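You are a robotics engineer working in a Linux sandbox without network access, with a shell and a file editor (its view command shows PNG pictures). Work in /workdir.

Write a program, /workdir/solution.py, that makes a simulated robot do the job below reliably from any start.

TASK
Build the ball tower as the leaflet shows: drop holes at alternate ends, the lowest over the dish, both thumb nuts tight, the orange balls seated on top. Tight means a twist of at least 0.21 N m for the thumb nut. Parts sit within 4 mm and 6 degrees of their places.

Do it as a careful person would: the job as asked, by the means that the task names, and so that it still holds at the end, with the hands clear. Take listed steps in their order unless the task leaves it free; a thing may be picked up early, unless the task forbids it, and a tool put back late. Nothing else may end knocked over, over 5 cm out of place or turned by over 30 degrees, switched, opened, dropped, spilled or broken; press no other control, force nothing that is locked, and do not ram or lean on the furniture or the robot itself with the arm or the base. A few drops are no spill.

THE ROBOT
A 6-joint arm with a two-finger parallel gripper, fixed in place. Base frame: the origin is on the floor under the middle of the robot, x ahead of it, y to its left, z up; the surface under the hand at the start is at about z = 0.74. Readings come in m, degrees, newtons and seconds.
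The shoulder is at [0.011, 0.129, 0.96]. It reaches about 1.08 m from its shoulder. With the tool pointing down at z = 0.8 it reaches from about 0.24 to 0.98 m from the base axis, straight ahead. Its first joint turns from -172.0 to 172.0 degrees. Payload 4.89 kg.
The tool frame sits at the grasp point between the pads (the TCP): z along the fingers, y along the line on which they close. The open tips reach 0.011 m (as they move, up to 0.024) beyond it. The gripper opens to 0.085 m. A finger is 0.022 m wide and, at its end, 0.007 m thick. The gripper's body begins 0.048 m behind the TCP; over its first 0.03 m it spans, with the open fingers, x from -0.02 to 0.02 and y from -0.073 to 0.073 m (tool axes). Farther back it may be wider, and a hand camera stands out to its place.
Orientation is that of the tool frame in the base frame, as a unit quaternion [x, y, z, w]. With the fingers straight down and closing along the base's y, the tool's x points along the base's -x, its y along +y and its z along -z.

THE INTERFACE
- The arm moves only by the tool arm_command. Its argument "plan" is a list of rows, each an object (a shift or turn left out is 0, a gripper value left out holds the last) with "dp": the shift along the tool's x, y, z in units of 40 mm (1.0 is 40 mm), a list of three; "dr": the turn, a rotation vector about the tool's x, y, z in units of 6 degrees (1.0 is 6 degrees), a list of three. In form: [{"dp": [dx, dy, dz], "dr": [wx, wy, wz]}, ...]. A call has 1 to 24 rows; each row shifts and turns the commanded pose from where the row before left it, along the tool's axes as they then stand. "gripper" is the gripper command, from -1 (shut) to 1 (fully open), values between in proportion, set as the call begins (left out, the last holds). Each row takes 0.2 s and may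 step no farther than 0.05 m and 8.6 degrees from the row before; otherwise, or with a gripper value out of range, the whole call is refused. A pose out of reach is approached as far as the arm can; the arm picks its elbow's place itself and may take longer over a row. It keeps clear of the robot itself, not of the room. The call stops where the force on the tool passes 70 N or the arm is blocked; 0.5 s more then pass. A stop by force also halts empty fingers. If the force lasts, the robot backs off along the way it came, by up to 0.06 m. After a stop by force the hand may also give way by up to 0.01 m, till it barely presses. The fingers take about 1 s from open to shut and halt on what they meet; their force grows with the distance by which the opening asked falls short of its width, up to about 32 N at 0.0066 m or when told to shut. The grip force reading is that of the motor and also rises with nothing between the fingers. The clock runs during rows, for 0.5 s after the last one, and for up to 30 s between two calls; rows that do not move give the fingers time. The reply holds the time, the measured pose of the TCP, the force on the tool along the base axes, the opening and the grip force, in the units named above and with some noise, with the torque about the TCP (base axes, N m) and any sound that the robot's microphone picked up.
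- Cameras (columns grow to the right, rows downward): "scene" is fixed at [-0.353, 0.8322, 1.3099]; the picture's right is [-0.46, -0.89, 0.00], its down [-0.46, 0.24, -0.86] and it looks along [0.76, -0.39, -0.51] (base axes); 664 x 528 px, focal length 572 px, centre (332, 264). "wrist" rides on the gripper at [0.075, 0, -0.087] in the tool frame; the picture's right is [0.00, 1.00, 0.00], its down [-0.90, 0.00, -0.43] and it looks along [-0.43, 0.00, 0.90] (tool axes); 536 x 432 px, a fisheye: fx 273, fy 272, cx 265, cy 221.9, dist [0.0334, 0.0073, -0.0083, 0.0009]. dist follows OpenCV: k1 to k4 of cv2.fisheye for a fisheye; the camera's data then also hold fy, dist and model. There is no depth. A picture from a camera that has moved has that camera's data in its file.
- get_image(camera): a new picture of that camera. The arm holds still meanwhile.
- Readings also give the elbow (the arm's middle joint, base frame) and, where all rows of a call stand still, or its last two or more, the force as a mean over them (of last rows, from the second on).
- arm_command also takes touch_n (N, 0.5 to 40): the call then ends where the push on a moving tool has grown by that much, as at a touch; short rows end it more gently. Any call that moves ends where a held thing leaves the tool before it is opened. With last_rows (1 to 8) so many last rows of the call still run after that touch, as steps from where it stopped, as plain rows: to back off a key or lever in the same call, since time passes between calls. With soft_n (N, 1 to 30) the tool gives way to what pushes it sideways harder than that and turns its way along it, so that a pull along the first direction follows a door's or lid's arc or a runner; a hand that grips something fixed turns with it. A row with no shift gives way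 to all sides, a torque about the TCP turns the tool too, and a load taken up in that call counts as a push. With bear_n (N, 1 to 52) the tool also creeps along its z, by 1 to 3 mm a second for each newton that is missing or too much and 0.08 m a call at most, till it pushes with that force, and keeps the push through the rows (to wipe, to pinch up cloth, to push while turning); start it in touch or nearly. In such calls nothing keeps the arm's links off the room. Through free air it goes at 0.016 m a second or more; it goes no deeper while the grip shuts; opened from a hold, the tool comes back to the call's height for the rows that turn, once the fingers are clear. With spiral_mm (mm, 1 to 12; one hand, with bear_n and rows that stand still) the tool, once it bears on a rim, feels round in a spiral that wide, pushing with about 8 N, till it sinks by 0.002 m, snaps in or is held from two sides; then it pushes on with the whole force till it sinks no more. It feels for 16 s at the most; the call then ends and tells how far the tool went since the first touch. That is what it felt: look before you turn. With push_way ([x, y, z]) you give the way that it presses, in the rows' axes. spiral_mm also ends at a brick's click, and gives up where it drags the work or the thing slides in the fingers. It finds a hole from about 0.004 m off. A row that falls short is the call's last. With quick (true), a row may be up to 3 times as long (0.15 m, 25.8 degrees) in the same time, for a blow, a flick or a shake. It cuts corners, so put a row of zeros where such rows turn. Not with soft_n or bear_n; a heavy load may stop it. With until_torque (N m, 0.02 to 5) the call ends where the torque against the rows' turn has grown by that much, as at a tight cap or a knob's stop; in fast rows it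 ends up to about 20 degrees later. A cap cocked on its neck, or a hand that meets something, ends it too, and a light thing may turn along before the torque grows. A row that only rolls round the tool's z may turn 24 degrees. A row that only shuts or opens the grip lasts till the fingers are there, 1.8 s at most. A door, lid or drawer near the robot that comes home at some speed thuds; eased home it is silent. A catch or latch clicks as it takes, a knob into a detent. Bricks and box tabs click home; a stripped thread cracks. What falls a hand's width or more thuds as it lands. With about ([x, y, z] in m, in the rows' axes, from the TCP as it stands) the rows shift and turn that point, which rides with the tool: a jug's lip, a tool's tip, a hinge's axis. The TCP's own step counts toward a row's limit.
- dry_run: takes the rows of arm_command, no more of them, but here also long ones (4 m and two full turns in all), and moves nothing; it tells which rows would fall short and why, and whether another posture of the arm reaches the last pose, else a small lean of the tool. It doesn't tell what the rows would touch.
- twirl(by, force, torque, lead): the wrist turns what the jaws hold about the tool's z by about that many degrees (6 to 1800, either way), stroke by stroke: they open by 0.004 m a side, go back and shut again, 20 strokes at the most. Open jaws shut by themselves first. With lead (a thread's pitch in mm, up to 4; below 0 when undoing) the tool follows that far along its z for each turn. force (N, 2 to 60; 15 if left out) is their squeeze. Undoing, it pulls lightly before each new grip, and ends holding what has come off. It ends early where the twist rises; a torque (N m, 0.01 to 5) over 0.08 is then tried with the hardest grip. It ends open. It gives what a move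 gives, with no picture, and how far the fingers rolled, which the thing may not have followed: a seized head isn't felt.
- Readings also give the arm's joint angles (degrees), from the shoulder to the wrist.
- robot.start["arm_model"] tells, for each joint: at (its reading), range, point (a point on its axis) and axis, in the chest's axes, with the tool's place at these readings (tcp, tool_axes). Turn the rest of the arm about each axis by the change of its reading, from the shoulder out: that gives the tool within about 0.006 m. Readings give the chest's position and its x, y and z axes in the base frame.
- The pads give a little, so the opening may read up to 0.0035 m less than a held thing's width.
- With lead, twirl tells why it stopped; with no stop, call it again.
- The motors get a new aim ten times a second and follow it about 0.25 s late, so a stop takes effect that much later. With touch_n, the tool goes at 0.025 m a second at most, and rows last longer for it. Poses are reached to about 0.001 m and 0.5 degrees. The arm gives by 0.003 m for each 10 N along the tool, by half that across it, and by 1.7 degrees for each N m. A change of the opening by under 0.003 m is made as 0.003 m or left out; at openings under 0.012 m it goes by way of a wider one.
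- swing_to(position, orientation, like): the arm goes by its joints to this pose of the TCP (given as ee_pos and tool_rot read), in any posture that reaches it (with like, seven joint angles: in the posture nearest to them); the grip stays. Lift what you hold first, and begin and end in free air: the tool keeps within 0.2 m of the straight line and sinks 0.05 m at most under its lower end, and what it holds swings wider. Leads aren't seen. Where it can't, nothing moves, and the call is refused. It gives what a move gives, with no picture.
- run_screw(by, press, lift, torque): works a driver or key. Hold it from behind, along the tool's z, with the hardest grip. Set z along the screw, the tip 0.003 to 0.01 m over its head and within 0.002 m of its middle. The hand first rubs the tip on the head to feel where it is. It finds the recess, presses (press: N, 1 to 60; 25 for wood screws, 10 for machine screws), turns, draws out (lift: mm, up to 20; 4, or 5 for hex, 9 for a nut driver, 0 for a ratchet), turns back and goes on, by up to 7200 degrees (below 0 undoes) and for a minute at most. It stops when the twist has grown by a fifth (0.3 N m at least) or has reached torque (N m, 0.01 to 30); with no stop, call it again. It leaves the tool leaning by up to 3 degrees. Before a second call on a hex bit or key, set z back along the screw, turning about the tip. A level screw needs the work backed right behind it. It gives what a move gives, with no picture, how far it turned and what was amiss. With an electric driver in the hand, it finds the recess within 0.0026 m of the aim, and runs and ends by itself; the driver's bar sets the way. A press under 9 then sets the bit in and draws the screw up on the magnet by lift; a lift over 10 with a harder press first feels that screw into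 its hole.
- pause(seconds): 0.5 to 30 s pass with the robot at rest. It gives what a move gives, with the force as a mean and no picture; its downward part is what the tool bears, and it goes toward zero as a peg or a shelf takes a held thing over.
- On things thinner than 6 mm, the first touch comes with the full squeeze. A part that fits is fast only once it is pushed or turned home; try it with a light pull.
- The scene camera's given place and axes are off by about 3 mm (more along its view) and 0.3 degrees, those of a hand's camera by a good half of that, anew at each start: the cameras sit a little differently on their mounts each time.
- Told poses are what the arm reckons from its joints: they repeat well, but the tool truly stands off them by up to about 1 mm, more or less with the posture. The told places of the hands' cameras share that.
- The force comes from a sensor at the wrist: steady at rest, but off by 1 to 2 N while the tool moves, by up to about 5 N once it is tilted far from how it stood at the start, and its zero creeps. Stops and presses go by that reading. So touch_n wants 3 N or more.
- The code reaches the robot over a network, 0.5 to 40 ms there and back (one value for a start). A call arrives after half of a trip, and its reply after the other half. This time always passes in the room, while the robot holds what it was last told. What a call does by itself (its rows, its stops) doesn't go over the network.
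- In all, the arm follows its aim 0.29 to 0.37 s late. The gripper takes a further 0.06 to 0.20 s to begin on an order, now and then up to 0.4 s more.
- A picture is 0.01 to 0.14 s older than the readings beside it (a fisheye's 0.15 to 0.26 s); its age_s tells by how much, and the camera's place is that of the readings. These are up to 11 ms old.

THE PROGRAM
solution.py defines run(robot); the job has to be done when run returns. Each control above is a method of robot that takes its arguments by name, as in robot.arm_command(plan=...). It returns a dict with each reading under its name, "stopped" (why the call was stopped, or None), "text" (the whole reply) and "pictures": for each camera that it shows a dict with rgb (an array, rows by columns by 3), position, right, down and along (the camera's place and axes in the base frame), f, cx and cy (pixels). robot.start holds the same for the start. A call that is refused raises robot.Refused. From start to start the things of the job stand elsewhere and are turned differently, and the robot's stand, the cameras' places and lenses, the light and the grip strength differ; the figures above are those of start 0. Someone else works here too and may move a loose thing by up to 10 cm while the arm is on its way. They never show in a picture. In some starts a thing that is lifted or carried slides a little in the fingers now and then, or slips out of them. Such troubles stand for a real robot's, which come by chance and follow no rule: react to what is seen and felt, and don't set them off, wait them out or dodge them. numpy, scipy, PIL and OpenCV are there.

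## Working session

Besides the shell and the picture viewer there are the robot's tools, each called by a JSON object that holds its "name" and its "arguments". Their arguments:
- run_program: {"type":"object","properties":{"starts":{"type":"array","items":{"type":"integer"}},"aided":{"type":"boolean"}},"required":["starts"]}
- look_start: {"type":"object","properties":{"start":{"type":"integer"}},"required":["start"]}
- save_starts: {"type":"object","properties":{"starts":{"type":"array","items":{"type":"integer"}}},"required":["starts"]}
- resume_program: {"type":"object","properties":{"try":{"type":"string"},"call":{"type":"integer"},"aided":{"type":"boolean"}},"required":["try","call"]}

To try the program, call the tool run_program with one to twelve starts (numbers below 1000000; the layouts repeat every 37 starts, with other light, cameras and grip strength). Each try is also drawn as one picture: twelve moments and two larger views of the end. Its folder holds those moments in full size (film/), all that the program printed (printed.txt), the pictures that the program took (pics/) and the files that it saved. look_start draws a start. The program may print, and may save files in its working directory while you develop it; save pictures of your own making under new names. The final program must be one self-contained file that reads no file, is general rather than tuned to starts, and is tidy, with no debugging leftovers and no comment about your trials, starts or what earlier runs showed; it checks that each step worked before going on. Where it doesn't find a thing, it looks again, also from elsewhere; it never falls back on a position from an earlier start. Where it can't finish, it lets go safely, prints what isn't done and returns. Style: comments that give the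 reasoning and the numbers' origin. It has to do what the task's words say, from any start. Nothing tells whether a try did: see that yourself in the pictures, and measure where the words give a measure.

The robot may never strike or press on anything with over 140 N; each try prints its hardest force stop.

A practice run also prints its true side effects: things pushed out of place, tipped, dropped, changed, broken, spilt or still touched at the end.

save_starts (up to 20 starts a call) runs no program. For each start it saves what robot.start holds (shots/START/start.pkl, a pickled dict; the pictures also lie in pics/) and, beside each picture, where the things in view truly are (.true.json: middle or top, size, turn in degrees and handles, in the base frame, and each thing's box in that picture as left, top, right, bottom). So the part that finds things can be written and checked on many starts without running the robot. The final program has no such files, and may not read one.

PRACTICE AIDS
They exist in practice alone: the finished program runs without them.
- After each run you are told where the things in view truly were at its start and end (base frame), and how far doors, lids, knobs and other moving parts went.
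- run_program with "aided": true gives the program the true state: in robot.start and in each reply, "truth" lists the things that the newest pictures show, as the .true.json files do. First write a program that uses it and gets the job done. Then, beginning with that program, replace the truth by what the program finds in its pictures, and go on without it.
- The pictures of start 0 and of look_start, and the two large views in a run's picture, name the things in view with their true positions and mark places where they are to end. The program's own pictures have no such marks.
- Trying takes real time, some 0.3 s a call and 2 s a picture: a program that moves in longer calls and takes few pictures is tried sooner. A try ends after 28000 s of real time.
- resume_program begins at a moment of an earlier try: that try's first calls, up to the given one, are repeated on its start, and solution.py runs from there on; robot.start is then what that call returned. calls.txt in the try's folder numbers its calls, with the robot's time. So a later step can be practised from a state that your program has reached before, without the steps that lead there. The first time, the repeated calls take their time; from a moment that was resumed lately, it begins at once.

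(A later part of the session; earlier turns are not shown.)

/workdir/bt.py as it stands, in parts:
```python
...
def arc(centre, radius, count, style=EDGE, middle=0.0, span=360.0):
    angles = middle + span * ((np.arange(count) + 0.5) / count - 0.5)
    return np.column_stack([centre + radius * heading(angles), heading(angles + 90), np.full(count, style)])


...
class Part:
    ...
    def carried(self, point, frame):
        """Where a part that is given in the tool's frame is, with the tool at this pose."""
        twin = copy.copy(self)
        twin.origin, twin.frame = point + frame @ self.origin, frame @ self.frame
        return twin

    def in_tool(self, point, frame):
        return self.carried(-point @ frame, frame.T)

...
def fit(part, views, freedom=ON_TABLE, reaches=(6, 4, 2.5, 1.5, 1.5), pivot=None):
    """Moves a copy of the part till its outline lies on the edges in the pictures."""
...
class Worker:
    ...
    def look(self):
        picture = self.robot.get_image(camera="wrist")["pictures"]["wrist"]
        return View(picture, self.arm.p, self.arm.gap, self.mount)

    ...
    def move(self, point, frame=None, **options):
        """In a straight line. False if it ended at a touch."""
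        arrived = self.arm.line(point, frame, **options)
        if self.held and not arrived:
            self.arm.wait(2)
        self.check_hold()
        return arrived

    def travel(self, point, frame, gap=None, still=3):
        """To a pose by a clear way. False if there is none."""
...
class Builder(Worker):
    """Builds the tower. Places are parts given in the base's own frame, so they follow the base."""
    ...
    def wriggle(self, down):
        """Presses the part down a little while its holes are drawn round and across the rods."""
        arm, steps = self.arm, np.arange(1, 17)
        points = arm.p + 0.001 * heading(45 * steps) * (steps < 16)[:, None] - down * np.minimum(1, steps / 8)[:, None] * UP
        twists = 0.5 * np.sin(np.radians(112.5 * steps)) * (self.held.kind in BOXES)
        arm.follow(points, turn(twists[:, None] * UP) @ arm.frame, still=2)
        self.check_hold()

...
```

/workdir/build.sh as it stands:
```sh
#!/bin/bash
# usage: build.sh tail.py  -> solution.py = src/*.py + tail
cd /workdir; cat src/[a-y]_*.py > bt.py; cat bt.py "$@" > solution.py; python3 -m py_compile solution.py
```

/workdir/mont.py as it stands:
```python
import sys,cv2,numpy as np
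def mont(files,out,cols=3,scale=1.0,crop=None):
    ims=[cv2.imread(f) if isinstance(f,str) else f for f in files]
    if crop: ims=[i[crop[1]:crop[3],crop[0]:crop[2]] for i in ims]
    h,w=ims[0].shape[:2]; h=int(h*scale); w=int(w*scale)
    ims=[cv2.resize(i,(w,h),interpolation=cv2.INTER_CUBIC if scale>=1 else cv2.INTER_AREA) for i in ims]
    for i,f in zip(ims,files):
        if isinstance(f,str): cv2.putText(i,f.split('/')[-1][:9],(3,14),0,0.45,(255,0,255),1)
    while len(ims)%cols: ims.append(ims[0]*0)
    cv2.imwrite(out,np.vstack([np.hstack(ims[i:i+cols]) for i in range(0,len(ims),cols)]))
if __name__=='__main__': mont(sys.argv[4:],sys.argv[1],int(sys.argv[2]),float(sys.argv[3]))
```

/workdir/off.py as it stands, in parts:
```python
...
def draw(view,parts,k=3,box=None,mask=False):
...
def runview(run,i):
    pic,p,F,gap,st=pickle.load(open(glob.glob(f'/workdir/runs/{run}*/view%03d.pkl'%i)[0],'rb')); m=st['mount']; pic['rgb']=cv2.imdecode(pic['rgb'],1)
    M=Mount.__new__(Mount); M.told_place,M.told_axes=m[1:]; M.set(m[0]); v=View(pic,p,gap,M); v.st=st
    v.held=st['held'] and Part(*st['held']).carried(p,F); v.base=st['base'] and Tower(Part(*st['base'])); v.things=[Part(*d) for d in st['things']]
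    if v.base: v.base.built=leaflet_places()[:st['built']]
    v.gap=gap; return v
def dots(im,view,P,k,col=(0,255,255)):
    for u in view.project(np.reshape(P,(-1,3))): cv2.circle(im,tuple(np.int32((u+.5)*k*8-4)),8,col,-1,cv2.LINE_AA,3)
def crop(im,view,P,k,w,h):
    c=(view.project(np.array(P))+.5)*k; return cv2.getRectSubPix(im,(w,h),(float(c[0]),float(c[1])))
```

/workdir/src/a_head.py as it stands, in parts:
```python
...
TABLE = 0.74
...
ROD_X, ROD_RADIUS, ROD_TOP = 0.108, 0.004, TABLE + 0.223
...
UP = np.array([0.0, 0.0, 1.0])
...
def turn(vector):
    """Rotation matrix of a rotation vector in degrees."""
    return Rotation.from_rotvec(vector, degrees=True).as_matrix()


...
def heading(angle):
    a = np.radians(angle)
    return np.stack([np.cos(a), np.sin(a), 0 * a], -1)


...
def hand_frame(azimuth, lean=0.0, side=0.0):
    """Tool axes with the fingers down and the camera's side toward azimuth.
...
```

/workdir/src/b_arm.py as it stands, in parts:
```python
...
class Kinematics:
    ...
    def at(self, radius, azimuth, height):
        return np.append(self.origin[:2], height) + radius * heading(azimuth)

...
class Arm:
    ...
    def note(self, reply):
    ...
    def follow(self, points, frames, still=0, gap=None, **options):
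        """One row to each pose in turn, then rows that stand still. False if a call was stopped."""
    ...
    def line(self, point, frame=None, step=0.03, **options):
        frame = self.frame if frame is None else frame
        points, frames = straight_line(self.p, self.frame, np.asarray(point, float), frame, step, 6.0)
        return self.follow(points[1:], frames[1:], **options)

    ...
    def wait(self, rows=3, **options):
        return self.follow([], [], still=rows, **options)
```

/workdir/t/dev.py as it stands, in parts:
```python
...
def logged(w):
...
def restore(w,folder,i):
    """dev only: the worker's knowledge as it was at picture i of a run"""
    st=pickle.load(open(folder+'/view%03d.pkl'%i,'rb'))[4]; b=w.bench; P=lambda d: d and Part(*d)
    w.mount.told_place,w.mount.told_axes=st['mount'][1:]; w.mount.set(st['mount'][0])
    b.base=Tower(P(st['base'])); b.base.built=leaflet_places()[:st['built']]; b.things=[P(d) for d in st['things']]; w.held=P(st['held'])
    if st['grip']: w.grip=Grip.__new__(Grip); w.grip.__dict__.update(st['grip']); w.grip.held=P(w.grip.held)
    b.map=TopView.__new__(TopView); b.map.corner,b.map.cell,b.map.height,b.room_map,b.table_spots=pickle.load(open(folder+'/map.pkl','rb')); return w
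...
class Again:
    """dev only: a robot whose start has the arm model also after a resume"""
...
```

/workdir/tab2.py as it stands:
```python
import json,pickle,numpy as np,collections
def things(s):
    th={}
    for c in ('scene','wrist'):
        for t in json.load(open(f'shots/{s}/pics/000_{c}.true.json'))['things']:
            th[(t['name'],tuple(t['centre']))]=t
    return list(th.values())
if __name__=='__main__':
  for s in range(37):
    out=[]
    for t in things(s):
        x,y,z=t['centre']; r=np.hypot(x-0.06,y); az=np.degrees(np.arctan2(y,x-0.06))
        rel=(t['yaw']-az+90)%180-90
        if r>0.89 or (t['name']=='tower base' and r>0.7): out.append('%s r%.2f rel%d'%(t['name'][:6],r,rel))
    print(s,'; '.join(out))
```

{"name": "run_program", "arguments": {"starts": [39], "aided": true}}

```text
start 39: the program ran to its end; ended at 669 s after 315 calls; force stops 0; side effects: tower nut2 is still touched; picture: runs/023_start39/film.png
truly, at the start (base frame, m): tower base middle [0.369, 0.372, 0.851], turned -123.0 degrees; catch dish middle [0.307, 0.831, 0.748], turned 79.0 degrees; metal spacer middle [0.224, 0.467, 0.752], turned -144.0 degrees; metal spacer middle [0.521, 0.509, 0.752], turned -179.0 degrees; red tower ramp middle [0.716, 0.264, 0.747], turned -47.0 degrees; metal spacer middle [0.468, 0.645, 0.752], turned -132.0 degrees; metal spacer middle [0.592, 0.44, 0.752], turned 78.0 degrees; yellow tower ramp middle [0.793, 0.445, 0.747], turned 133.0 degrees; metal spacer middle [0.285, 0.616, 0.76], turned 119.0 degrees; metal spacer middle [0.158, 0.699, 0.752], turned -131.0 degrees; green tower ramp middle [0.578, 0.279, 0.747], turned 141.0 degrees; metal spacer middle [0.353, 0.493, 0.752], turned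 37.0 degrees; metal spacer middle [0.119, 0.8, 0.752], turned 25.0 degrees; blue tower ramp middle [0.751, 0.368, 0.747], turned 132.0 degrees; top bar middle [0.678, 0.568, 0.754], turned 38.0 degrees; orange ball middle [0.245, 0.523, 0.749], turned -13.0 degrees
truly, at the end (base frame, m): tower base middle [0.369, 0.372, 0.851], turned -123.0 degrees; catch dish middle [0.332, 0.315, 0.769], turned 169.0 degrees; metal spacer middle [0.429, 0.463, 0.773], turned -157.0 degrees; metal spacer middle [0.309, 0.282, 0.812], turned -149.0 degrees; red tower ramp middle [0.369, 0.372, 0.792], turned -123.0 degrees; metal spacer middle [0.429, 0.462, 0.89], turned -128.0 degrees; metal spacer middle [0.429, 0.463, 0.851], turned 95.0 degrees; yellow tower ramp middle [0.369, 0.373, 0.831], turned 57.0 degrees; metal spacer middle [0.429, 0.462, 0.812], turned 84.0 degrees; metal spacer middle [0.31, 0.283, 0.851], turned -119.0 degrees; green tower ramp middle [0.37, 0.373, 0.87], turned -123.0 degrees; metal spacer middle [0.31, 0.282, 0.773], turned 51.0 degrees; metal spacer middle [0.311, 0.282, 0.89], turned -28.0 degrees; blue tower ramp middle [0.369, 0.372, 0.909], turned 57.0 degrees; top bar middle [0.37, 0.373, 0.931], turned -123.0 degrees; orange ball middle [0.245, 0.523, 0.749], turned -13.0 degrees
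29 [-0.39 -0.32  0.81] True 
   down -3.71 [ 0.31 -0.67 -0.06] True [heard: thud] 
 seated spacer 0.72 [ 0.06 -0.74] | t123 c57 v11
sight 0.74 [-0.    0.21] settle 3 [0.16 0.17] 0.01 
   down 160.88 [-0.23  0.26 -0.3 ] True 
   down 117.68 [-0.29 -0.53 -0.08] True 
   down 77.68 [-0.07 -0.28 -0.1 ] True 
   down 37.58 [-0.18  0.26 -0.04] True 
   down -0.22 [-0.41  0.53  0.68] False 
 seated red 0.77 [-0.34 -0.98] | t189 c86 v16
sight 0.86 [ 0.19 -0.19] settle 4 [-0.33 -0.29] -0.0 
   down 27.68 [ 0.74 -0.06 -0.27] True 
   down -3.22 [ 0.42  0.09 -0.12] True [heard: thud] 
 seated spacer 0.63 [ 0.15 -0.71] | t230 c107 v20
sight 0.76 [-0.12 -0.2 ] settle 2 [ 0.22 -0.29] -0.0 
   down 27.94 [1.78 2.44 1.28] True 
   down -3.46 [0.4  0.05 0.2 ] True [heard: thud] 
 seated spacer 0.61 [-1.22 -0.08] | t268 c126 v24
sight 0.81 [-0.21 -0.16] settle 4 [-0.12 -0.07] -0.13 
   down 122.33 [-0.6  -0.55  0.38] True 
   down 78.43 [0.51 2.11 0.14] True 
   down 38.83 [-0.27 -0.42  0.4 ] True 
   down -0.97 [-0.44 -0.19  2.2 ] True 
 seated yellow 0.82 [0.49 0.35] | t331 c154 v29
sight 0.86 [0.24 0.02] settle 0 [-0.14 -0.17] -0.0 
   down 27.67 [0.21 0.19 0.26] True 
   down -3.03 [-0.02  0.05 -0.05] True 
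 seated spacer 0.51 [-0.82  0.05] | t364 c171 v33
sight 0.77 [0.05 0.24] settle 2 [-0.18 -0.12] 0.0 
   down 27.31 [-0.03 -0.36 -0.23] True 
   down -3.89 [ 0.03 -0.45 -0.27] True 
 seated spacer 0.62 [ 0.09 -0.16] | t403 c190 v37
sight 0.76 [-0.43 -0.09] settle 1 [0.24 0.23] 0.02 
   down 83.16 [ 0.26  0.08 -0.17] True 
   down 39.76 [ 0.21  0.3  -0.35] True 
   down 0.86 [-1.74 -3.12  1.33] True 
 seated green 0.71 [ 0.01 -0.12] | t457 c214 v42
sight 0.81 [0.28 0.2 ] settle 0 [-0.18 -0.17] 0.0 
   down 27.49 [ 0.72 -0.04  0.53] True 
   down -2.91 [2.04 1.33 1.09] True 
 seated spacer 0.51 [-0.5  -0.85] | t491 c231 v46
sight 0.83 [-0.33 -0.03] settle 0 [0.23 0.2 ] -0.0 
   down 27.33 [-0.09  0.35 -0.43] True 
   down -3.07 [-0.18  0.3  -0.13] True 
 seated spacer 0.57 [-0.13 -0.52] | t530 c248 v50
sight 0.79 [-0.22  0.02] settle 2 [-0.2 -0.3] 0.02 
   down 43.76 [0.43 0.85 0.13] True 
   down 0.36 [-0.02  0.51 -0.2 ] True 
 seated blue 0.78 [-0.01 -0.5 ] | t582 c272 v55
sight 0.86 [ 0.72 -1.65] settle 6 [0.17 0.05] -0.03 
   down 28.87 [-0.06 -0.21  0.1 ] True 
   down -0.63 [-0.82 -1.49  3.25] True 
 seated bar 0.71 [0.41 1.01] | t640 c299 v60
sight 0.77 [-0.37  1.94] settle 0 [ 0.3  -0.13] -0.0 FAILED stop | t668 c313 v63
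```

```bash
cd /workdir; grep -v '^$' runs/023_start39/printed.txt | cut -c1-200
```

```text
sight 0.86 [-0.03 -0.2 ] rest -1.87 | t42 c16 v2
 seated dish 0.69 [ 0.49 -0.26] | t48 c19 v3
sight 0.78 [-0.05  0.65] settle 4 [-0.16 -0.33] 0.0 
   down 25.82 [-0.1   0.22 -0.03] True 
   down -2.38 [-0.43  0.22  0.03] True [heard: thud] 
 seated spacer 0.67 [-0.11 -0.32] | t89 c40 v7
sight 0.79 [ 0.11 -0.18] settle 0 [-0.31 -0.07] -0.0 
   down 27.29 [-0.39 -0.32  0.81] True 
   down -3.71 [ 0.31 -0.67 -0.06] True [heard: thud] 
 seated spacer 0.72 [ 0.06 -0.74] | t123 c57 v11
sight 0.74 [-0.    0.21] settle 3 [0.16 0.17] 0.01 
   down 160.88 [-0.23  0.26 -0.3 ] True 
   down 117.68 [-0.29 -0.53 -0.08] True 
   down 77.68 [-0.07 -0.28 -0.1 ] True 
   down 37.58 [-0.18  0.26 -0.04] True 
   down -0.22 [-0.41  0.53  0.68] False 
 seated red 0.77 [-0.34 -0.98] | t189 c86 v16
sight 0.86 [ 0.19 -0.19] settle 4 [-0.33 -0.29] -0.0 
   down 27.68 [ 0.74 -0.06 -0.27] True 
   down -3.22 [ 0.42  0.09 -0.12] True [heard: thud] 
 seated spacer 0.63 [ 0.15 -0.71] | t230 c107 v20
sight 0.76 [-0.12 -0.2 ] settle 2 [ 0.22 -0.29] -0.0 
   down 27.94 [1.78 2.44 1.28] True 
   down -3.46 [0.4  0.05 0.2 ] True [heard: thud] 
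 seated spacer 0.61 [-1.22 -0.08] | t268 c126 v24
sight 0.81 [-0.21 -0.16] settle 4 [-0.12 -0.07] -0.13 
   down 122.33 [-0.6  -0.55  0.38] True 
   down 78.43 [0.51 2.11 0.14] True 
   down 38.83 [-0.27 -0.42  0.4 ] True 
   down -0.97 [-0.44 -0.19  2.2 ] True 
 seated yellow 0.82 [0.49 0.35] | t331 c154 v29
sight 0.86 [0.24 0.02] settle 0 [-0.14 -0.17] -0.0 
   down 27.67 [0.21 0.19 0.26] True 
   down -3.03 [-0.02  0.05 -0.05] True 
 seated spacer 0.51 [-0.82  0.05] | t364 c171 v33
sight 0.77 [0.05 0.24] settle 2 [-0.18 -0.12] 0.0 
   down 27.31 [-0.03 -0.36 -0.23] True 
   down -3.89 [ 0.03 -0.45 -0.27] True 
 seated spacer 0.62 [ 0.09 -0.16] | t403 c190 v37
sight 0.76 [-0.43 -0.09] settle 1 [0.24 0.23] 0.02 
   down 83.16 [ 0.26  0.08 -0.17] True 
   down 39.76 [ 0.21  0.3  -0.35] True 
   down 0.86 [-1.74 -3.12  1.33] True 
 seated green 0.71 [ 0.01 -0.12] | t457 c214 v42
sight 0.81 [0.28 0.2 ] settle 0 [-0.18 -0.17] 0.0 
   down 27.49 [ 0.72 -0.04  0.53] True 
   down -2.91 [2.04 1.33 1.09] True 
 seated spacer 0.51 [-0.5  -0.85] | t491 c231 v46
sight 0.83 [-0.33 -0.03] settle 0 [0.23 0.2 ] -0.0 
   down 27.33 [-0.09  0.35 -0.43] True 
   down -3.07 [-0.18  0.3  -0.13] True 
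 seated spacer 0.57 [-0.13 -0.52] | t530 c248 v50
sight 0.79 [-0.22  0.02] settle 2 [-0.2 -0.3] 0.02 
   down 43.76 [0.43 0.85 0.13] True 
   down 0.36 [-0.02  0.51 -0.2 ] True 
 seated blue 0.78 [-0.01 -0.5 ] | t582 c272 v55
sight 0.86 [ 0.72 -1.65] settle 6 [0.17 0.05] -0.03 
   down 28.87 [-0.06 -0.21  0.1 ] True 
   down -0.63 [-0.82 -1.49  3.25] True 
 seated bar 0.71 [0.41 1.01] | t640 c299 v60
sight 0.77 [-0.37  1.94] settle 0 [ 0.3  -0.13] -0.0 FAILED stop | t668 c313 v63
```

```bash
cd /workdir && tail -5 runs/023_start39/calls.txt | cut -c1-200; cat > t/e8.py <<'E'

def run(robot):
    w=restore(logged(Builder(Again(robot))),'/workdir/runs/023_start39',63); arm=w.arm
    over=w.held.carried(arm.p,arm.frame).in_tool(w.bench.base.origin,w.bench.base.frame); print(over.origin, w.held.origin*1000, arm.gap, arm.q)
    z0=arm.p[2]-(over.origin[2]+TABLE-ROD_TOP)
    w.move(arm.p-.02*UP,step=.002,touch_n=4,still=2); print((arm.p[2]-z0)*1000,arm.force,arm.stopped); w.look()
    for by,lead in((360,1.25),(720,1.25)):
        r=arm.note(w.robot.twirl(by=by,force=15,torque=0.3,lead=lead)); print(r['text']); print((arm.p[2]-z0)*1000); arm.wait(2); w.look()
E
./build.sh t/dev.py t/e8.py
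```

```text
311 664.6 s arm_command
312 666.7 s arm_command
313 666.7 s get_image
314 668.5 s arm_command
315 668.5 s get_image
```

{"name": "resume_program", "arguments": {"try": "023_start39", "call": 315, "aided": true}}

```text
start 39: the program ran to its end; ended at 696 s after 9 calls; force stops 0; side effects: none; picture: runs/024_start39/film.png
truly, at the start (base frame, m): tower base middle [0.369, 0.372, 0.851], turned -123.0 degrees; catch dish middle [0.307, 0.831, 0.748], turned 79.0 degrees; metal spacer middle [0.224, 0.467, 0.752], turned -144.0 degrees; metal spacer middle [0.521, 0.509, 0.752], turned -179.0 degrees; red tower ramp middle [0.716, 0.264, 0.747], turned -47.0 degrees; metal spacer middle [0.468, 0.645, 0.752], turned -132.0 degrees; metal spacer middle [0.592, 0.44, 0.752], turned 78.0 degrees; yellow tower ramp middle [0.793, 0.445, 0.747], turned 133.0 degrees; metal spacer middle [0.285, 0.616, 0.76], turned 119.0 degrees; metal spacer middle [0.158, 0.699, 0.752], turned -131.0 degrees; green tower ramp middle [0.578, 0.279, 0.747], turned 141.0 degrees; metal spacer middle [0.353, 0.493, 0.752], turned 37.0 degrees; metal spacer middle [0.119, 0.8, 0.752], turned 25.0 degrees; blue tower ramp middle [0.751, 0.368, 0.747], turned 132.0 degrees; top bar middle [0.678, 0.568, 0.754], turned 38.0 degrees; orange ball middle [0.245, 0.523, 0.749], turned -13.0 degrees
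truly, at the end (base frame, m): tower base middle [0.369, 0.372, 0.851], turned -123.0 degrees; catch dish middle [0.332, 0.315, 0.769], turned 169.0 degrees; metal spacer middle [0.429, 0.463, 0.773], turned -157.0 degrees; metal spacer middle [0.309, 0.282, 0.812], turned -149.0 degrees; red tower ramp middle [0.369, 0.372, 0.792], turned -123.0 degrees; metal spacer middle [0.429, 0.463, 0.89], turned -128.0 degrees; metal spacer middle [0.429, 0.463, 0.851], turned 95.0 degrees; yellow tower ramp middle [0.369, 0.373, 0.831], turned 56.0 degrees; metal spacer middle [0.429, 0.462, 0.812], turned 84.0 degrees; metal spacer middle [0.31, 0.282, 0.851], turned -119.0 degrees; green tower ramp middle [0.37, 0.373, 0.87], turned -123.0 degrees; metal spacer middle [0.31, 0.282, 0.773], turned 51.0 degrees; metal spacer middle [0.31, 0.282, 0.89], turned -28.0 degrees; blue tower ramp middle [0.369, 0.372, 0.909], turned 57.0 degrees; top bar middle [0.369, 0.372, 0.931], turned -123.0 degrees; orange ball middle [0.245, 0.523, 0.749], turned -13.0 degrees
[-0.11 -0.    0.23] [-0.71  0.79 27.54] 0.028 [ 38.1  14.8  95.1 109.7  89.5  -7.2]
-1.7286741075562828 [-0.05 -0.92 -0.29] None
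time_s: 691.3
ee_pos: [0.4309, 0.4628, 0.9907]
tool_rot: [-0.537, 0.844, 0.003, 0.0]
contact_force: [0.6, 0.2, 0.6]
mean force: [-0.01, -1.01, 7.78]
torque: [-0.04, 0.09, -0.01]
finger_gap: 0.0
grasp_force: 12.3
joint angles: [38.1, 15.1, 0.0, 95.5, 110.6, 89.6, -26.8]
elbow: [0.143, 0.074, 1.3702]
chest position: [0.0001, 0.0002, 0.9601]
chest axes: [[1.0, 0.0, 0.0], [0.0, 1.0, 0.0], [0.0, 0.0, 1.0]]
fingers rolled: 160.0
strokes: 2
stopped: the grip shut on nothing
0.17132589244372998
time_s: 694.6
ee_pos: [0.4309, 0.4628, 0.991]
tool_rot: [-0.537, 0.844, 0.003, 0.0]
contact_force: [0.6, 0.4, 0.3]
mean force: [0.4, 0.06, 0.51]
torque: [-0.07, 0.08, 0.0]
finger_gap: 0.0
grasp_force: 13.1
joint angles: [38.1, 15.0, 0.0, 95.5, 110.6, 89.6, -26.9]
elbow: [0.143, 0.074, 1.3702]
chest position: [0.0001, 0.0002, 0.9601]
chest axes: [[1.0, 0.0, 0.0], [0.0, 1.0, 0.0], [0.0, 0.0, 1.0]]
fingers rolled: 0.0
strokes: 0
stopped: the jaws are shut, and hold nothing
0.47132589244369694
```

```bash
cd /workdir && cat > /tmp/n1.py <<'E'
import sys; sys.path.insert(0,'/workdir')
from off import *
ims=[]
for run,i in (('023',61),('023',62),('023',63),('024',0),('024',1)):
    v=runview(run,i); im=draw(v,[v.held,v.base] if v.held and i==63 else [],2); ims.append(crop(im,v,v.tcp+.03*v.frame[:,2],2,500,420))
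ims.append(ims[0]*0)
cv2.imwrite('/workdir/v/a.png',np.vstack([np.hstack(ims[:3]),np.hstack(ims[3:])]))
E
python3 /tmp/n1.py; ls runs/024_start39/film; cat runs/024_start39/calls.txt | tail
```

```text
00_0s.png
01_26s.png
02_68s.png
03_91s.png
04_130s.png
05_165s.png
06_232s.png
07_291s.png
08_406s.png
09_505s.png
10_660s.png
11_696s.png
315 668.5 s get_image
316 670.4 s arm_command
317 671.4 s arm_command
318 671.5 s get_image
319 691.3 s twirl
320 692.3 s arm_command
321 692.4 s get_image
322 694.6 s twirl
323 695.6 s arm_command
324 695.7 s get_image
```

View /workdir/v/a.png

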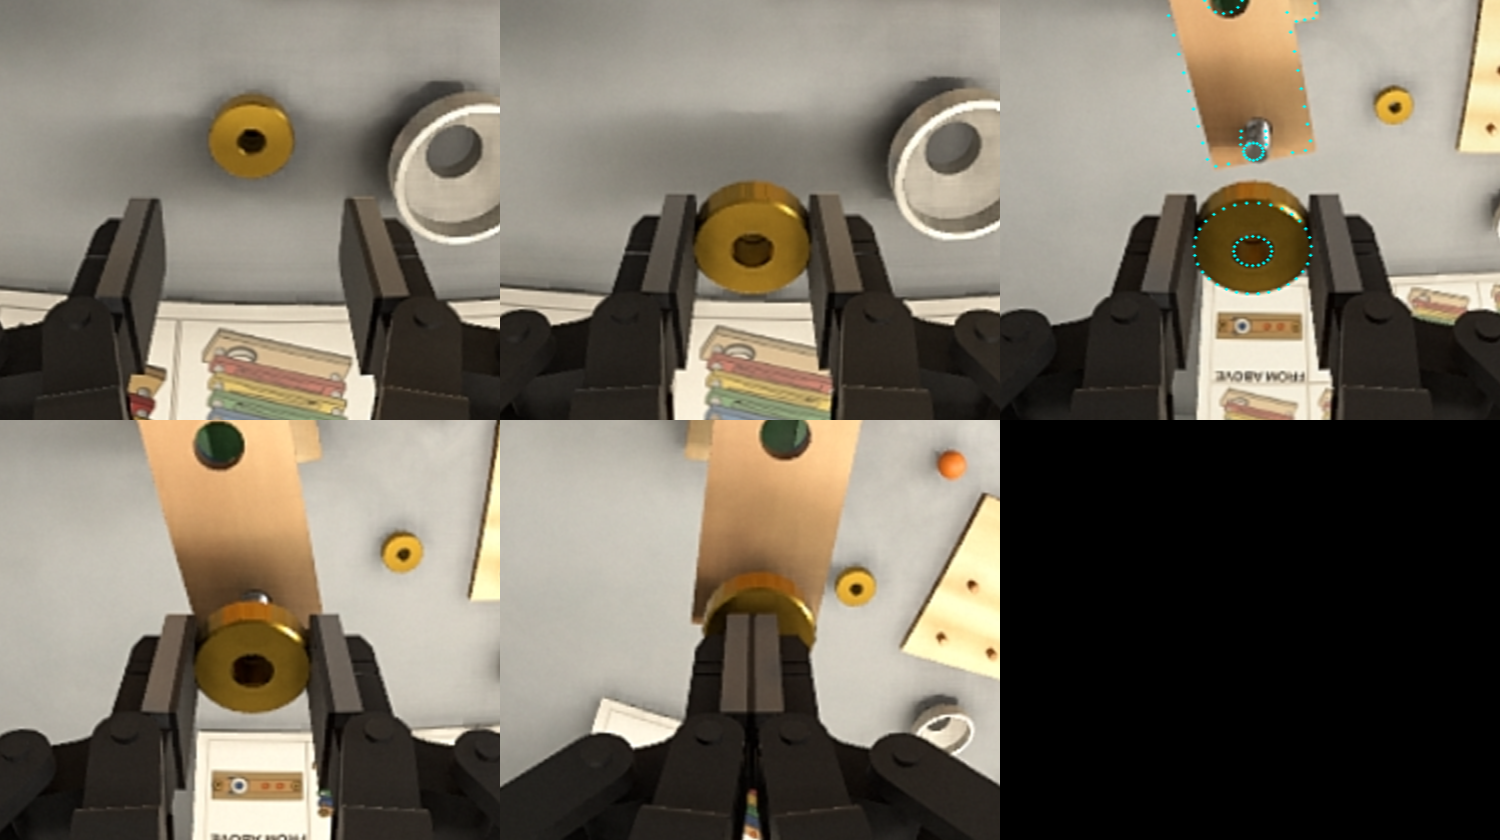

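View /workdir/runs/024_start39/film.png

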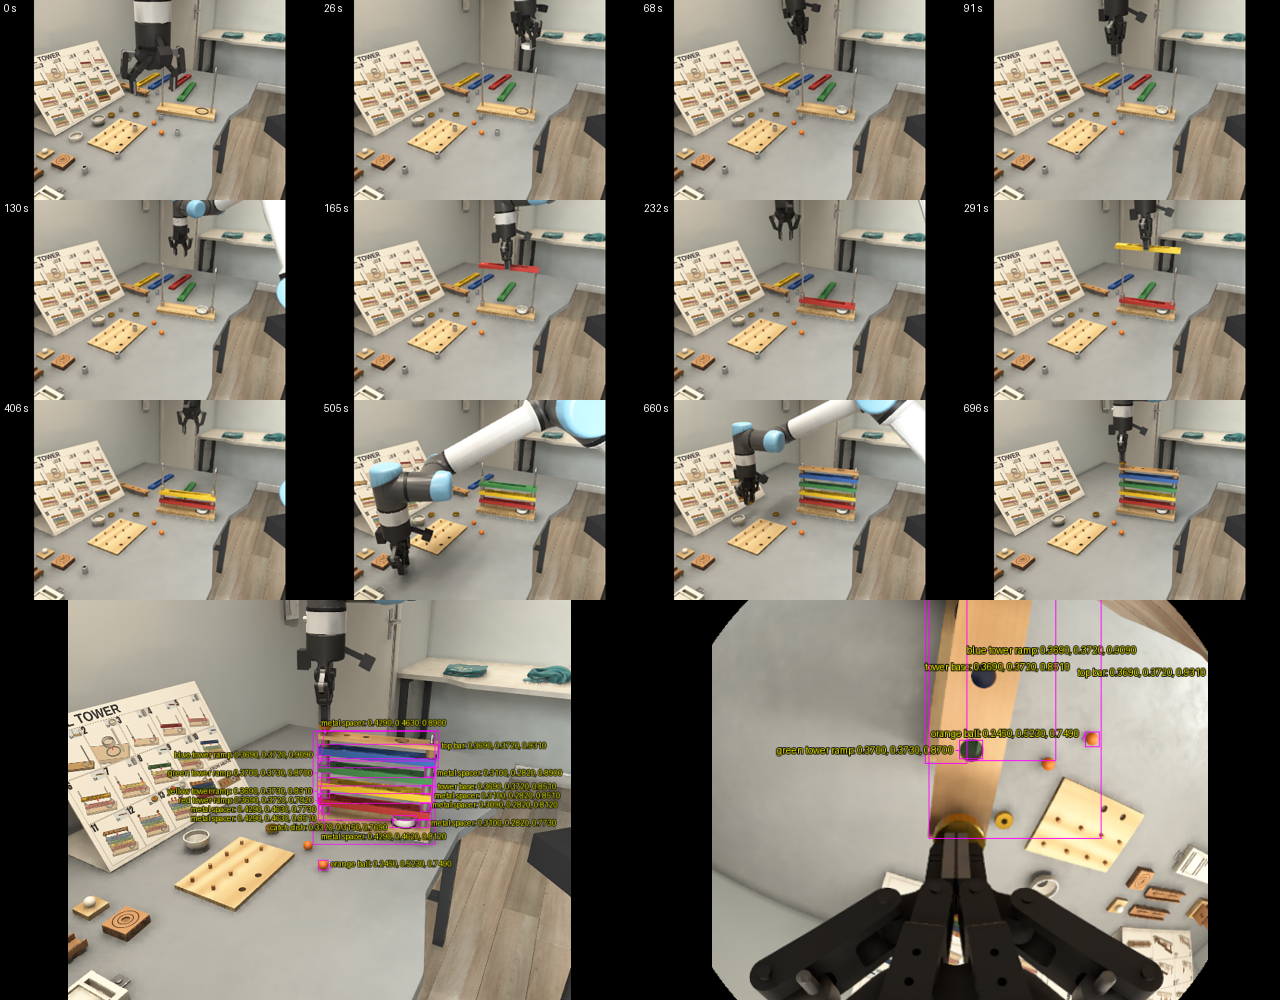

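```bash
cd /workdir && cat > t/e8.py <<'E'

def run(robot):
    w=restore(logged(Builder(Again(robot))),'/workdir/runs/023_start39',63); arm=w.arm
    over=w.held.carried(arm.p,arm.frame).in_tool(w.bench.base.origin,w.bench.base.frame)
    z0=arm.p[2]-(over.origin[2]+TABLE-ROD_TOP); h=lambda t:print(t,'%.1f'%((arm.p[2]-z0)*1000),arm.p[:2]*1000,arm.force,arm.gap)
    def down():
        w.move(arm.p-.02*UP,step=.002,touch_n=4,still=2); h('down')
    down()
    for i in range(3):
        w.wriggle(.002); h('wr'); down()
    w.look()
    for by,lead in((360,1.25),(720,1.25),(1800,1.25)):
        r=arm.note(w.robot.twirl(by=by,force=15,torque=0.3,lead=lead)); print(r['text'].split('chest axes')[1][55:], arm.q[5]); h('tw'); arm.wait(2); v=w.look()
        n=fit(w.held.carried(v.tcp,v.frame),[v],np.diag([.002,.002,.01,0,0,0])[:3]); print('nut',(n.origin-[0,0,ROD_TOP])*1000,n.match)
E
./build.sh t/dev.py t/e8.py
```

```text
(no output)
```

{"name": "resume_program", "arguments": {"try": "023_start39", "call": 315, "aided": true}}

```text
start 39: the program ran to its end; ended at 841 s after 21 calls; force stops 0; side effects: none; picture: runs/025_start39/film.png
truly, at the start (base frame, m): tower base middle [0.369, 0.372, 0.851], turned -123.0 degrees; catch dish middle [0.307, 0.831, 0.748], turned 79.0 degrees; metal spacer middle [0.224, 0.467, 0.752], turned -144.0 degrees; metal spacer middle [0.521, 0.509, 0.752], turned -179.0 degrees; red tower ramp middle [0.716, 0.264, 0.747], turned -47.0 degrees; metal spacer middle [0.468, 0.645, 0.752], turned -132.0 degrees; metal spacer middle [0.592, 0.44, 0.752], turned 78.0 degrees; yellow tower ramp middle [0.793, 0.445, 0.747], turned 133.0 degrees; metal spacer middle [0.285, 0.616, 0.76], turned 119.0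 degrees; metal spacer middle [0.158, 0.699, 0.752], turned -131.0 degrees; green tower ramp middle [0.578, 0.279, 0.747], turned 141.0 degrees; metal spacer middle [0.353, 0.493, 0.752], turned 37.0 degrees; metal spacer middle [0.119, 0.8, 0.752], turned 25.0 degrees; blue tower ramp middle [0.751, 0.368, 0.747], turned 132.0 degrees; top bar middle [0.678, 0.568, 0.754], turned 38.0 degrees; orange ball middle [0.245, 0.523, 0.749], turned -13.0 degrees
truly, at the end (base frame, m): tower base middle [0.37, 0.372, 0.851], turned -123.0 degrees; catch dish middle [0.333, 0.315, 0.769], turned 169.0 degrees; metal spacer middle [0.429, 0.462, 0.773], turned -157.0 degrees; metal spacer middle [0.309, 0.282, 0.812], turned -149.0 degrees; red tower ramp middle [0.369, 0.372, 0.792], turned -123.0 degrees; metal spacer middle [0.429, 0.462, 0.89], turned -128.0 degrees; metal spacer middle [0.429, 0.463, 0.851], turned 95.0 degrees; yellow tower ramp middle [0.369, 0.373, 0.831], turned 57.0 degrees; metal spacer middle [0.429, 0.462, 0.812], turned 84.0 degrees; metal spacer middle [0.31, 0.283, 0.851], turned -119.0 degrees; green tower ramp middle [0.369, 0.373, 0.87], turned -123.0 degrees; metal spacer middle [0.31, 0.282, 0.773], turned 51.0 degrees; metal spacer middle [0.31, 0.282, 0.89], turned -28.0 degrees; blue tower ramp middle [0.369, 0.372, 0.909], turned 57.0 degrees; top bar middle [0.369, 0.373, 0.931], turned -123.0 degrees; orange ball middle [0.245, 0.523, 0.749], turned -13.0 degrees
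down -1.5 [429.9 462.3] [-0.05 -0.92 -0.29] 0.028
wr -3.2 [429.6 462. ] [-0.44 -0.15  0.17] 0.028
down -10.9 [429.1 462.3] [ 0.62 -0.43  1.07] 0.028
wr -11.0 [429.1 462.3] [ 0.03 -0.75  5.71] 0.028
down -11.2 [429.2 462.4] [ 0.72 -0.07  0.59] 0.028
wr -11.3 [429.2 462.3] [-0.59 -0.3   5.65] 0.0276
down -12.3 [429.7 462.5] [ 0.27  0.17 -1.75] 0.0276
ingers rolled: 360.0
strokes: 4 -7.2
tw -14.0 [428.9 462. ] [-0.15 -0.41  0.05] 0.0416
nut [426.64 461.4   -9.35] 0.6928204179163092
ingers rolled: 720.0
strokes: 6 -6.9
tw -17.0 [429.3 462.1] [ 0.33 -0.47  0.43] 0.0416
nut [426.65 461.38 -11.85] 0.6096346090737453
ingers rolled: 1060.0
strokes: 7 153.4
tw -20.8 [429.4 462.4] [ 0.45 -0.57  0.45] 0.0412
nut [429.71 461.34 -18.69] 0.47750371548663706
```

```bash
cd /workdir && tail -9 runs/025_start39/calls.txt; cat > t/e8.py <<'E'

def run(robot):
    w=restore(logged(Builder(Again(robot))),'/workdir/runs/023_start39',63); arm=w.arm
    z0=.9907-.00017; h=lambda t:print(t,'%.1f'%((arm.p[2]-z0)*1000),arm.p[:2]*1000,arm.force,arm.gap,arm.torque)
    h('start'); nut=w.held; w.held=None
    arm.line(arm.p+.002*UP,still=2)
    for by,lead in((360,.01),(360,.01),(360,.01)):
        r=arm.note(w.robot.twirl(by=by,force=15,torque=0.3,lead=lead)); print(r['text'].split('chest axes')[1][54:], arm.q[5], r['stopped'],[k for k in r if k not in robot.start]); h('tw')
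        if r['stopped']: break
    arm.line(arm.p+.03*UP,still=3); w.look()
    b=w.bench.base
    for az in (b.yaw+90,b.yaw-90):
        w.travel(b.at(-ROD_X,0,0)+.27*UP+.06*heading(az),hand_frame(az,25)); w.look()
E
./build.sh t/dev.py t/e8.py
```

```text
328 720.3 s twirl
329 721.4 s arm_command
330 721.4 s get_image
331 773.9 s twirl
332 775.0 s arm_command
333 775.0 s get_image
334 840.2 s twirl
335 841.2 s arm_command
336 841.3 s get_image
```

{"name": "resume_program", "arguments": {"try": "025_start39", "call": 336, "aided": true}}

```text
start 39: the program ran to its end; ended at 998 s after 13 calls; force stops 0; side effects: none; picture: runs/026_start39/film.png
truly, at the start (base frame, m): tower base middle [0.369, 0.372, 0.851], turned -123.0 degrees; catch dish middle [0.307, 0.831, 0.748], turned 79.0 degrees; metal spacer middle [0.224, 0.467, 0.752], turned -144.0 degrees; metal spacer middle [0.521, 0.509, 0.752], turned -179.0 degrees; red tower ramp middle [0.716, 0.264, 0.747], turned -47.0 degrees; metal spacer middle [0.468, 0.645, 0.752], turned -132.0 degrees; metal spacer middle [0.592, 0.44, 0.752], turned 78.0 degrees; yellow tower ramp middle [0.793, 0.445, 0.747], turned 133.0 degrees; metal spacer middle [0.285, 0.616, 0.76], turned 119.0 degrees; metal spacer middle [0.158, 0.699, 0.752], turned -131.0 degrees; green tower ramp middle [0.578, 0.279, 0.747], turned 141.0 degrees; metal spacer middle [0.353, 0.493, 0.752], turned 37.0 degrees; metal spacer middle [0.119, 0.8, 0.752], turned 25.0 degrees; blue tower ramp middle [0.751, 0.368, 0.747], turned 132.0 degrees; top bar middle [0.678, 0.568, 0.754], turned 38.0 degrees; orange ball middle [0.245, 0.523, 0.749], turned -13.0 degrees
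truly, at the end (base frame, m): tower base middle [0.37, 0.372, 0.851], turned -124.0 degrees; catch dish middle [0.333, 0.315, 0.769], turned 169.0 degrees; metal spacer middle [0.43, 0.462, 0.773], turned -157.0 degrees; metal spacer middle [0.309, 0.282, 0.812], turned -149.0 degrees; red tower ramp middle [0.37, 0.371, 0.792], turned -124.0 degrees; metal spacer middle [0.43, 0.461, 0.89], turned -128.0 degrees; metal spacer middle [0.43, 0.462, 0.851], turned 95.0 degrees; yellow tower ramp middle [0.37, 0.372, 0.831], turned 56.0 degrees; metal spacer middle [0.431, 0.461, 0.812], turned 84.0 degrees; metal spacer middle [0.31, 0.283, 0.851], turned -120.0 degrees; green tower ramp middle [0.37, 0.373, 0.87], turned -124.0 degrees; metal spacer middle [0.31, 0.282, 0.773], turned 50.0 degrees; metal spacer middle [0.31, 0.282, 0.89], turned -28.0 degrees; blue tower ramp middle [0.37, 0.372, 0.909], turned 56.0 degrees; top bar middle [0.37, 0.372, 0.931], turned -124.0 degrees; orange ball middle [0.245, 0.523, 0.749], turned -13.0 degrees
start -20.8 [429.2 462.5] [ 0.4 -0.7  0.4] 0.0412 [0.07 0.05 0.  ]
fingers rolled: 360.0
strokes: 6 43.7 None ['mean force', 'fingers rolled', 'strokes']
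tw -20.7 [429.5 462.3] [ 0.   -0.84  0.55] 0.0412 [0.13 0.01 0.  ]
fingers rolled: 360.0
strokes: 6 47.6 None ['mean force', 'fingers rolled', 'strokes']
tw -21.3 [428.6 462.4] [-0.12 -0.01  0.79] 0.0412 [-0.03  0.01 -0.01]
fingers rolled: 360.0
strokes: 4 46.7 None ['mean force', 'fingers rolled', 'strokes']
tw -21.3 [430.6 461.3] [-0.21  0.08 -0.39] 0.0416 [-0.03 -0.04  0.  ]
```

```bash
cd /workdir && cat > /tmp/n1.py <<'E'
import sys; sys.path.insert(0,'/workdir')
from off import *
ims=[]
for run,i in (('025',1),('025',2),('025',3),('026',0),('026',1),('026',2)):
    v=runview(run,i); im=draw(v,[],4); P=np.array([.4293,.4623,.955]); print(v.tcp)
    for z in (.945,.963): dots(im,v,arc([.4293,.4623,z],.004 if z>.95 else .018,12)[:,:3],4)
    ims.append(crop(im,v,P,4,500,420))
cv2.imwrite('/workdir/v/a.png',np.vstack([np.hstack(ims[:3]),np.hstack(ims[3:])]))
E
python3 /tmp/n1.py; tail -13 runs/026_start39/calls.txt
```

```text
[0.43 0.46 0.98]
[0.43 0.46 0.97]
[0.43 0.46 0.97]
[0.43 0.46 1.  ]
[0.48 0.43 1.01]
[0.38 0.49 1.01]
337 842.6 s arm_command
338 893.9 s twirl
339 944.4 s twirl
340 979.5 s twirl
341 981.1 s arm_command
342 981.2 s get_image
343 982.5 s arm_command
344 987.7 s arm_command
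345 990.0 s arm_command
346 990.0 s get_image
347 993.9 s arm_command
348 997.6 s arm_command
349 997.6 s get_image
```

View /workdir/v/a.png

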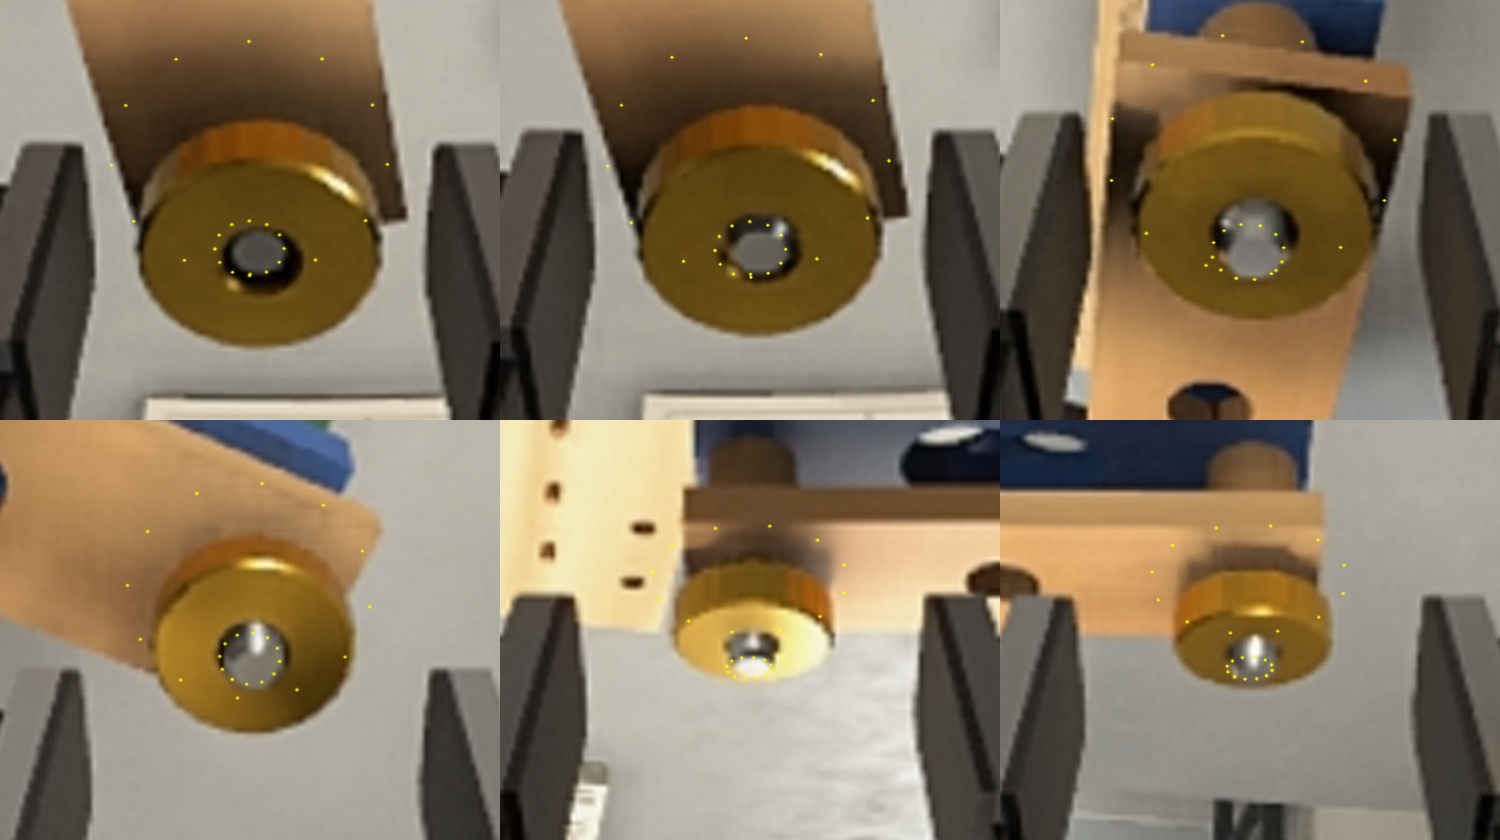

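```bash
cd /workdir && cat > t/e8.py <<'E'

def run(robot):
    w=restore(logged(Builder(Again(robot))),'/workdir/runs/023_start39',63); arm=w.arm
    z0=.9907-.00017; h=lambda t:print(t,'%.1f'%((arm.p[2]-z0)*1000),arm.p[:2]*1000,arm.force,arm.gap,arm.torque[2],arm.q[5],arm.stopped or '')
    h('start'); nut=w.held; w.held=None
    arm.line(arm.p+.002*UP,still=2)
    for k in range(4):
        for j in range(1): arm.follow([arm.p]*10,arm.frame@turn(np.arange(1,11)[:,None]*[0,0,-20]),still=2)
        arm.wait(4,gap=.02); h('shut')
        for i in range(4):
            r=arm.note(w.robot.arm_command(plan=[{'dr':[0,0,8.33/6]}]*6+[{'dp':[0,0,0]}]*2,until_torque=.28)); h('turn')
            if arm.stopped: print(r['text'].split('chest axes')[1][54:]); break
        else:
            arm.wait(3,gap=.038); continue
        break
    arm.wait(3); h('rest')
E
./build.sh t/dev.py t/e8.py
```

```text
(no output)
```

{"name": "resume_program", "arguments": {"try": "025_start39", "call": 336, "aided": true}}

```text
start 39: the program ran to its end; ended at 851 s after 5 calls; force stops 0; side effects: tower nut2 is still touched; picture: runs/027_start39/film.png
truly, at the start (base frame, m): tower base middle [0.369, 0.372, 0.851], turned -123.0 degrees; catch dish middle [0.307, 0.831, 0.748], turned 79.0 degrees; metal spacer middle [0.224, 0.467, 0.752], turned -144.0 degrees; metal spacer middle [0.521, 0.509, 0.752], turned -179.0 degrees; red tower ramp middle [0.716, 0.264, 0.747], turned -47.0 degrees; metal spacer middle [0.468, 0.645, 0.752], turned -132.0 degrees; metal spacer middle [0.592, 0.44, 0.752], turned 78.0 degrees; yellow tower ramp middle [0.793, 0.445, 0.747], turned 133.0 degrees; metal spacer middle [0.285, 0.616, 0.76], turned 119.0 degrees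; metal spacer middle [0.158, 0.699, 0.752], turned -131.0 degrees; green tower ramp middle [0.578, 0.279, 0.747], turned 141.0 degrees; metal spacer middle [0.353, 0.493, 0.752], turned 37.0 degrees; metal spacer middle [0.119, 0.8, 0.752], turned 25.0 degrees; blue tower ramp middle [0.751, 0.368, 0.747], turned 132.0 degrees; top bar middle [0.678, 0.568, 0.754], turned 38.0 degrees; orange ball middle [0.245, 0.523, 0.749], turned -13.0 degrees
truly, at the end (base frame, m): tower base middle [0.37, 0.372, 0.851], turned -123.0 degrees; catch dish middle [0.333, 0.315, 0.769], turned 169.0 degrees; metal spacer middle [0.429, 0.462, 0.773], turned -157.0 degrees; metal spacer middle [0.309, 0.282, 0.812], turned -149.0 degrees; red tower ramp middle [0.369, 0.372, 0.792], turned -123.0 degrees; metal spacer middle [0.429, 0.462, 0.89], turned -128.0 degrees; metal spacer middle [0.429, 0.463, 0.851], turned 95.0 degrees; yellow tower ramp middle [0.369, 0.373, 0.831], turned 57.0 degrees; metal spacer middle [0.429, 0.462, 0.812], turned 84.0 degrees; metal spacer middle [0.31, 0.283, 0.851], turned -119.0 degrees; green tower ramp middle [0.37, 0.373, 0.87], turned -123.0 degrees; metal spacer middle [0.31, 0.282, 0.773], turned 51.0 degrees; metal spacer middle [0.31, 0.282, 0.89], turned -28.0 degrees; blue tower ramp middle [0.369, 0.372, 0.909], turned 57.0 degrees; top bar middle [0.369, 0.373, 0.931], turned -123.0 degrees; orange ball middle [0.245, 0.523, 0.749], turned -13.0 degrees
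start -20.7 [429.3 462.6] [ 0.4 -0.7  0.4] 0.0412 0.0 153.4 
shut -18.5 [429.5 462.8] [ 1.18 -0.38  0.41] 0.028 -0.01 -46.6 
turn -19.2 [429.5 462.6] [ 1.1 -1.9  0.6] 0.0272 -0.09 -0.2 stopped in row 7: the torque grew by the amount asked; the commanded pose is now the measured one
stopped in row 7: the torque grew by the amount asked; the commanded pose is now the measured one
rest -19.2 [429.5 462.6] [ 0.56 -1.21  0.65] 0.0272 0.08 -0.4
```

```bash
cd /workdir && cat > t/e8.py <<'E'

def run(robot):
    w=restore(logged(Builder(Again(robot))),'/workdir/runs/023_start39',63); arm=w.arm
    w.held=None
    arm.line(arm.p+.002*UP,still=2)
    arm.follow([arm.p]*10,arm.frame@turn(np.arange(1,11)[:,None]*[0,0,-20]),still=2)
    arm.wait(4,gap=.02); q0=arm.q[5]
    for i in range(36):
        r=arm.note(w.robot.arm_command(plan=[{'dr':[0,0,2/6]}]*2+[{'dp':[0,0,0]}]*2)); print('%.0f:%.2f'%(arm.q[5]-q0,arm.torque[2]),end=' ')
        if abs(arm.torque[2])>.55: break
    print(arm.force,arm.p,r['grasp_force'])
    for i in range(3): arm.wait(4); print(arm.torque[2],end=' ')
E
./build.sh t/dev.py t/e8.py
```

```text
(no output)
```

{"name": "resume_program", "arguments": {"try": "025_start39", "call": 336, "aided": true}}

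```text
start 39: the program ran to its end; ended at 908 s after 42 calls; force stops 0; side effects: tower nut2 is still touched; picture: runs/028_start39/film.png
truly, at the start (base frame, m): tower base middle [0.369, 0.372, 0.851], turned -123.0 degrees; catch dish middle [0.307, 0.831, 0.748], turned 79.0 degrees; metal spacer middle [0.224, 0.467, 0.752], turned -144.0 degrees; metal spacer middle [0.521, 0.509, 0.752], turned -179.0 degrees; red tower ramp middle [0.716, 0.264, 0.747], turned -47.0 degrees; metal spacer middle [0.468, 0.645, 0.752], turned -132.0 degrees; metal spacer middle [0.592, 0.44, 0.752], turned 78.0 degrees; yellow tower ramp middle [0.793, 0.445, 0.747], turned 133.0 degrees; metal spacer middle [0.285, 0.616, 0.76], turned 119.0 degrees; metal spacer middle [0.158, 0.699, 0.752], turned -131.0 degrees; green tower ramp middle [0.578, 0.279, 0.747], turned 141.0 degrees; metal spacer middle [0.353, 0.493, 0.752], turned 37.0 degrees; metal spacer middle [0.119, 0.8, 0.752], turned 25.0 degrees; blue tower ramp middle [0.751, 0.368, 0.747], turned 132.0 degrees; top bar middle [0.678, 0.568, 0.754], turned 38.0 degrees; orange ball middle [0.245, 0.523, 0.749], turned -13.0 degrees
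truly, at the end (base frame, m): tower base middle [0.369, 0.373, 0.851], turned -123.0 degrees; catch dish middle [0.332, 0.315, 0.769], turned 169.0 degrees; metal spacer middle [0.428, 0.463, 0.773], turned -157.0 degrees; metal spacer middle [0.309, 0.282, 0.812], turned -149.0 degrees; red tower ramp middle [0.369, 0.372, 0.792], turned -123.0 degrees; metal spacer middle [0.428, 0.463, 0.89], turned -128.0 degrees; metal spacer middle [0.428, 0.463, 0.851], turned 95.0 degrees; yellow tower ramp middle [0.369, 0.373, 0.831], turned 57.0 degrees; metal spacer middle [0.429, 0.463, 0.812], turned 84.0 degrees; metal spacer middle [0.31, 0.283, 0.851], turned -119.0 degrees; green tower ramp middle [0.369, 0.373, 0.87], turned -123.0 degrees; metal spacer middle [0.31, 0.282, 0.773], turned 51.0 degrees; metal spacer middle [0.31, 0.282, 0.89], turned -27.0 degrees; blue tower ramp middle [0.368, 0.372, 0.909], turned 57.0 degrees; top bar middle [0.369, 0.373, 0.931], turned -123.0 degrees; orange ball middle [0.245, 0.523, 0.749], turned -13.0 degrees
4:0.13 8:0.12 12:0.14 16:0.13 20:0.07 24:0.03 28:0.01 32:0.12 36:0.15 40:0.15 44:0.22 48:0.15 52:0.21 56:0.21 60:0.14 64:0.12 68:0.10 72:0.00 76:-0.02 80:0.11 84:0.14 88:0.18 92:0.14 96:0.13 100:0.12 104:0.08 108:-0.01 112:0.13 116:0.17 120:0.21 124:0.16 128:0.11 132:0.13 136:0.10 140:-0.02 144:0.09 [-0.15 -0.57  0.07] [0.43 0.46 0.97] 20.6
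0.01 -0.01 -0.01
```

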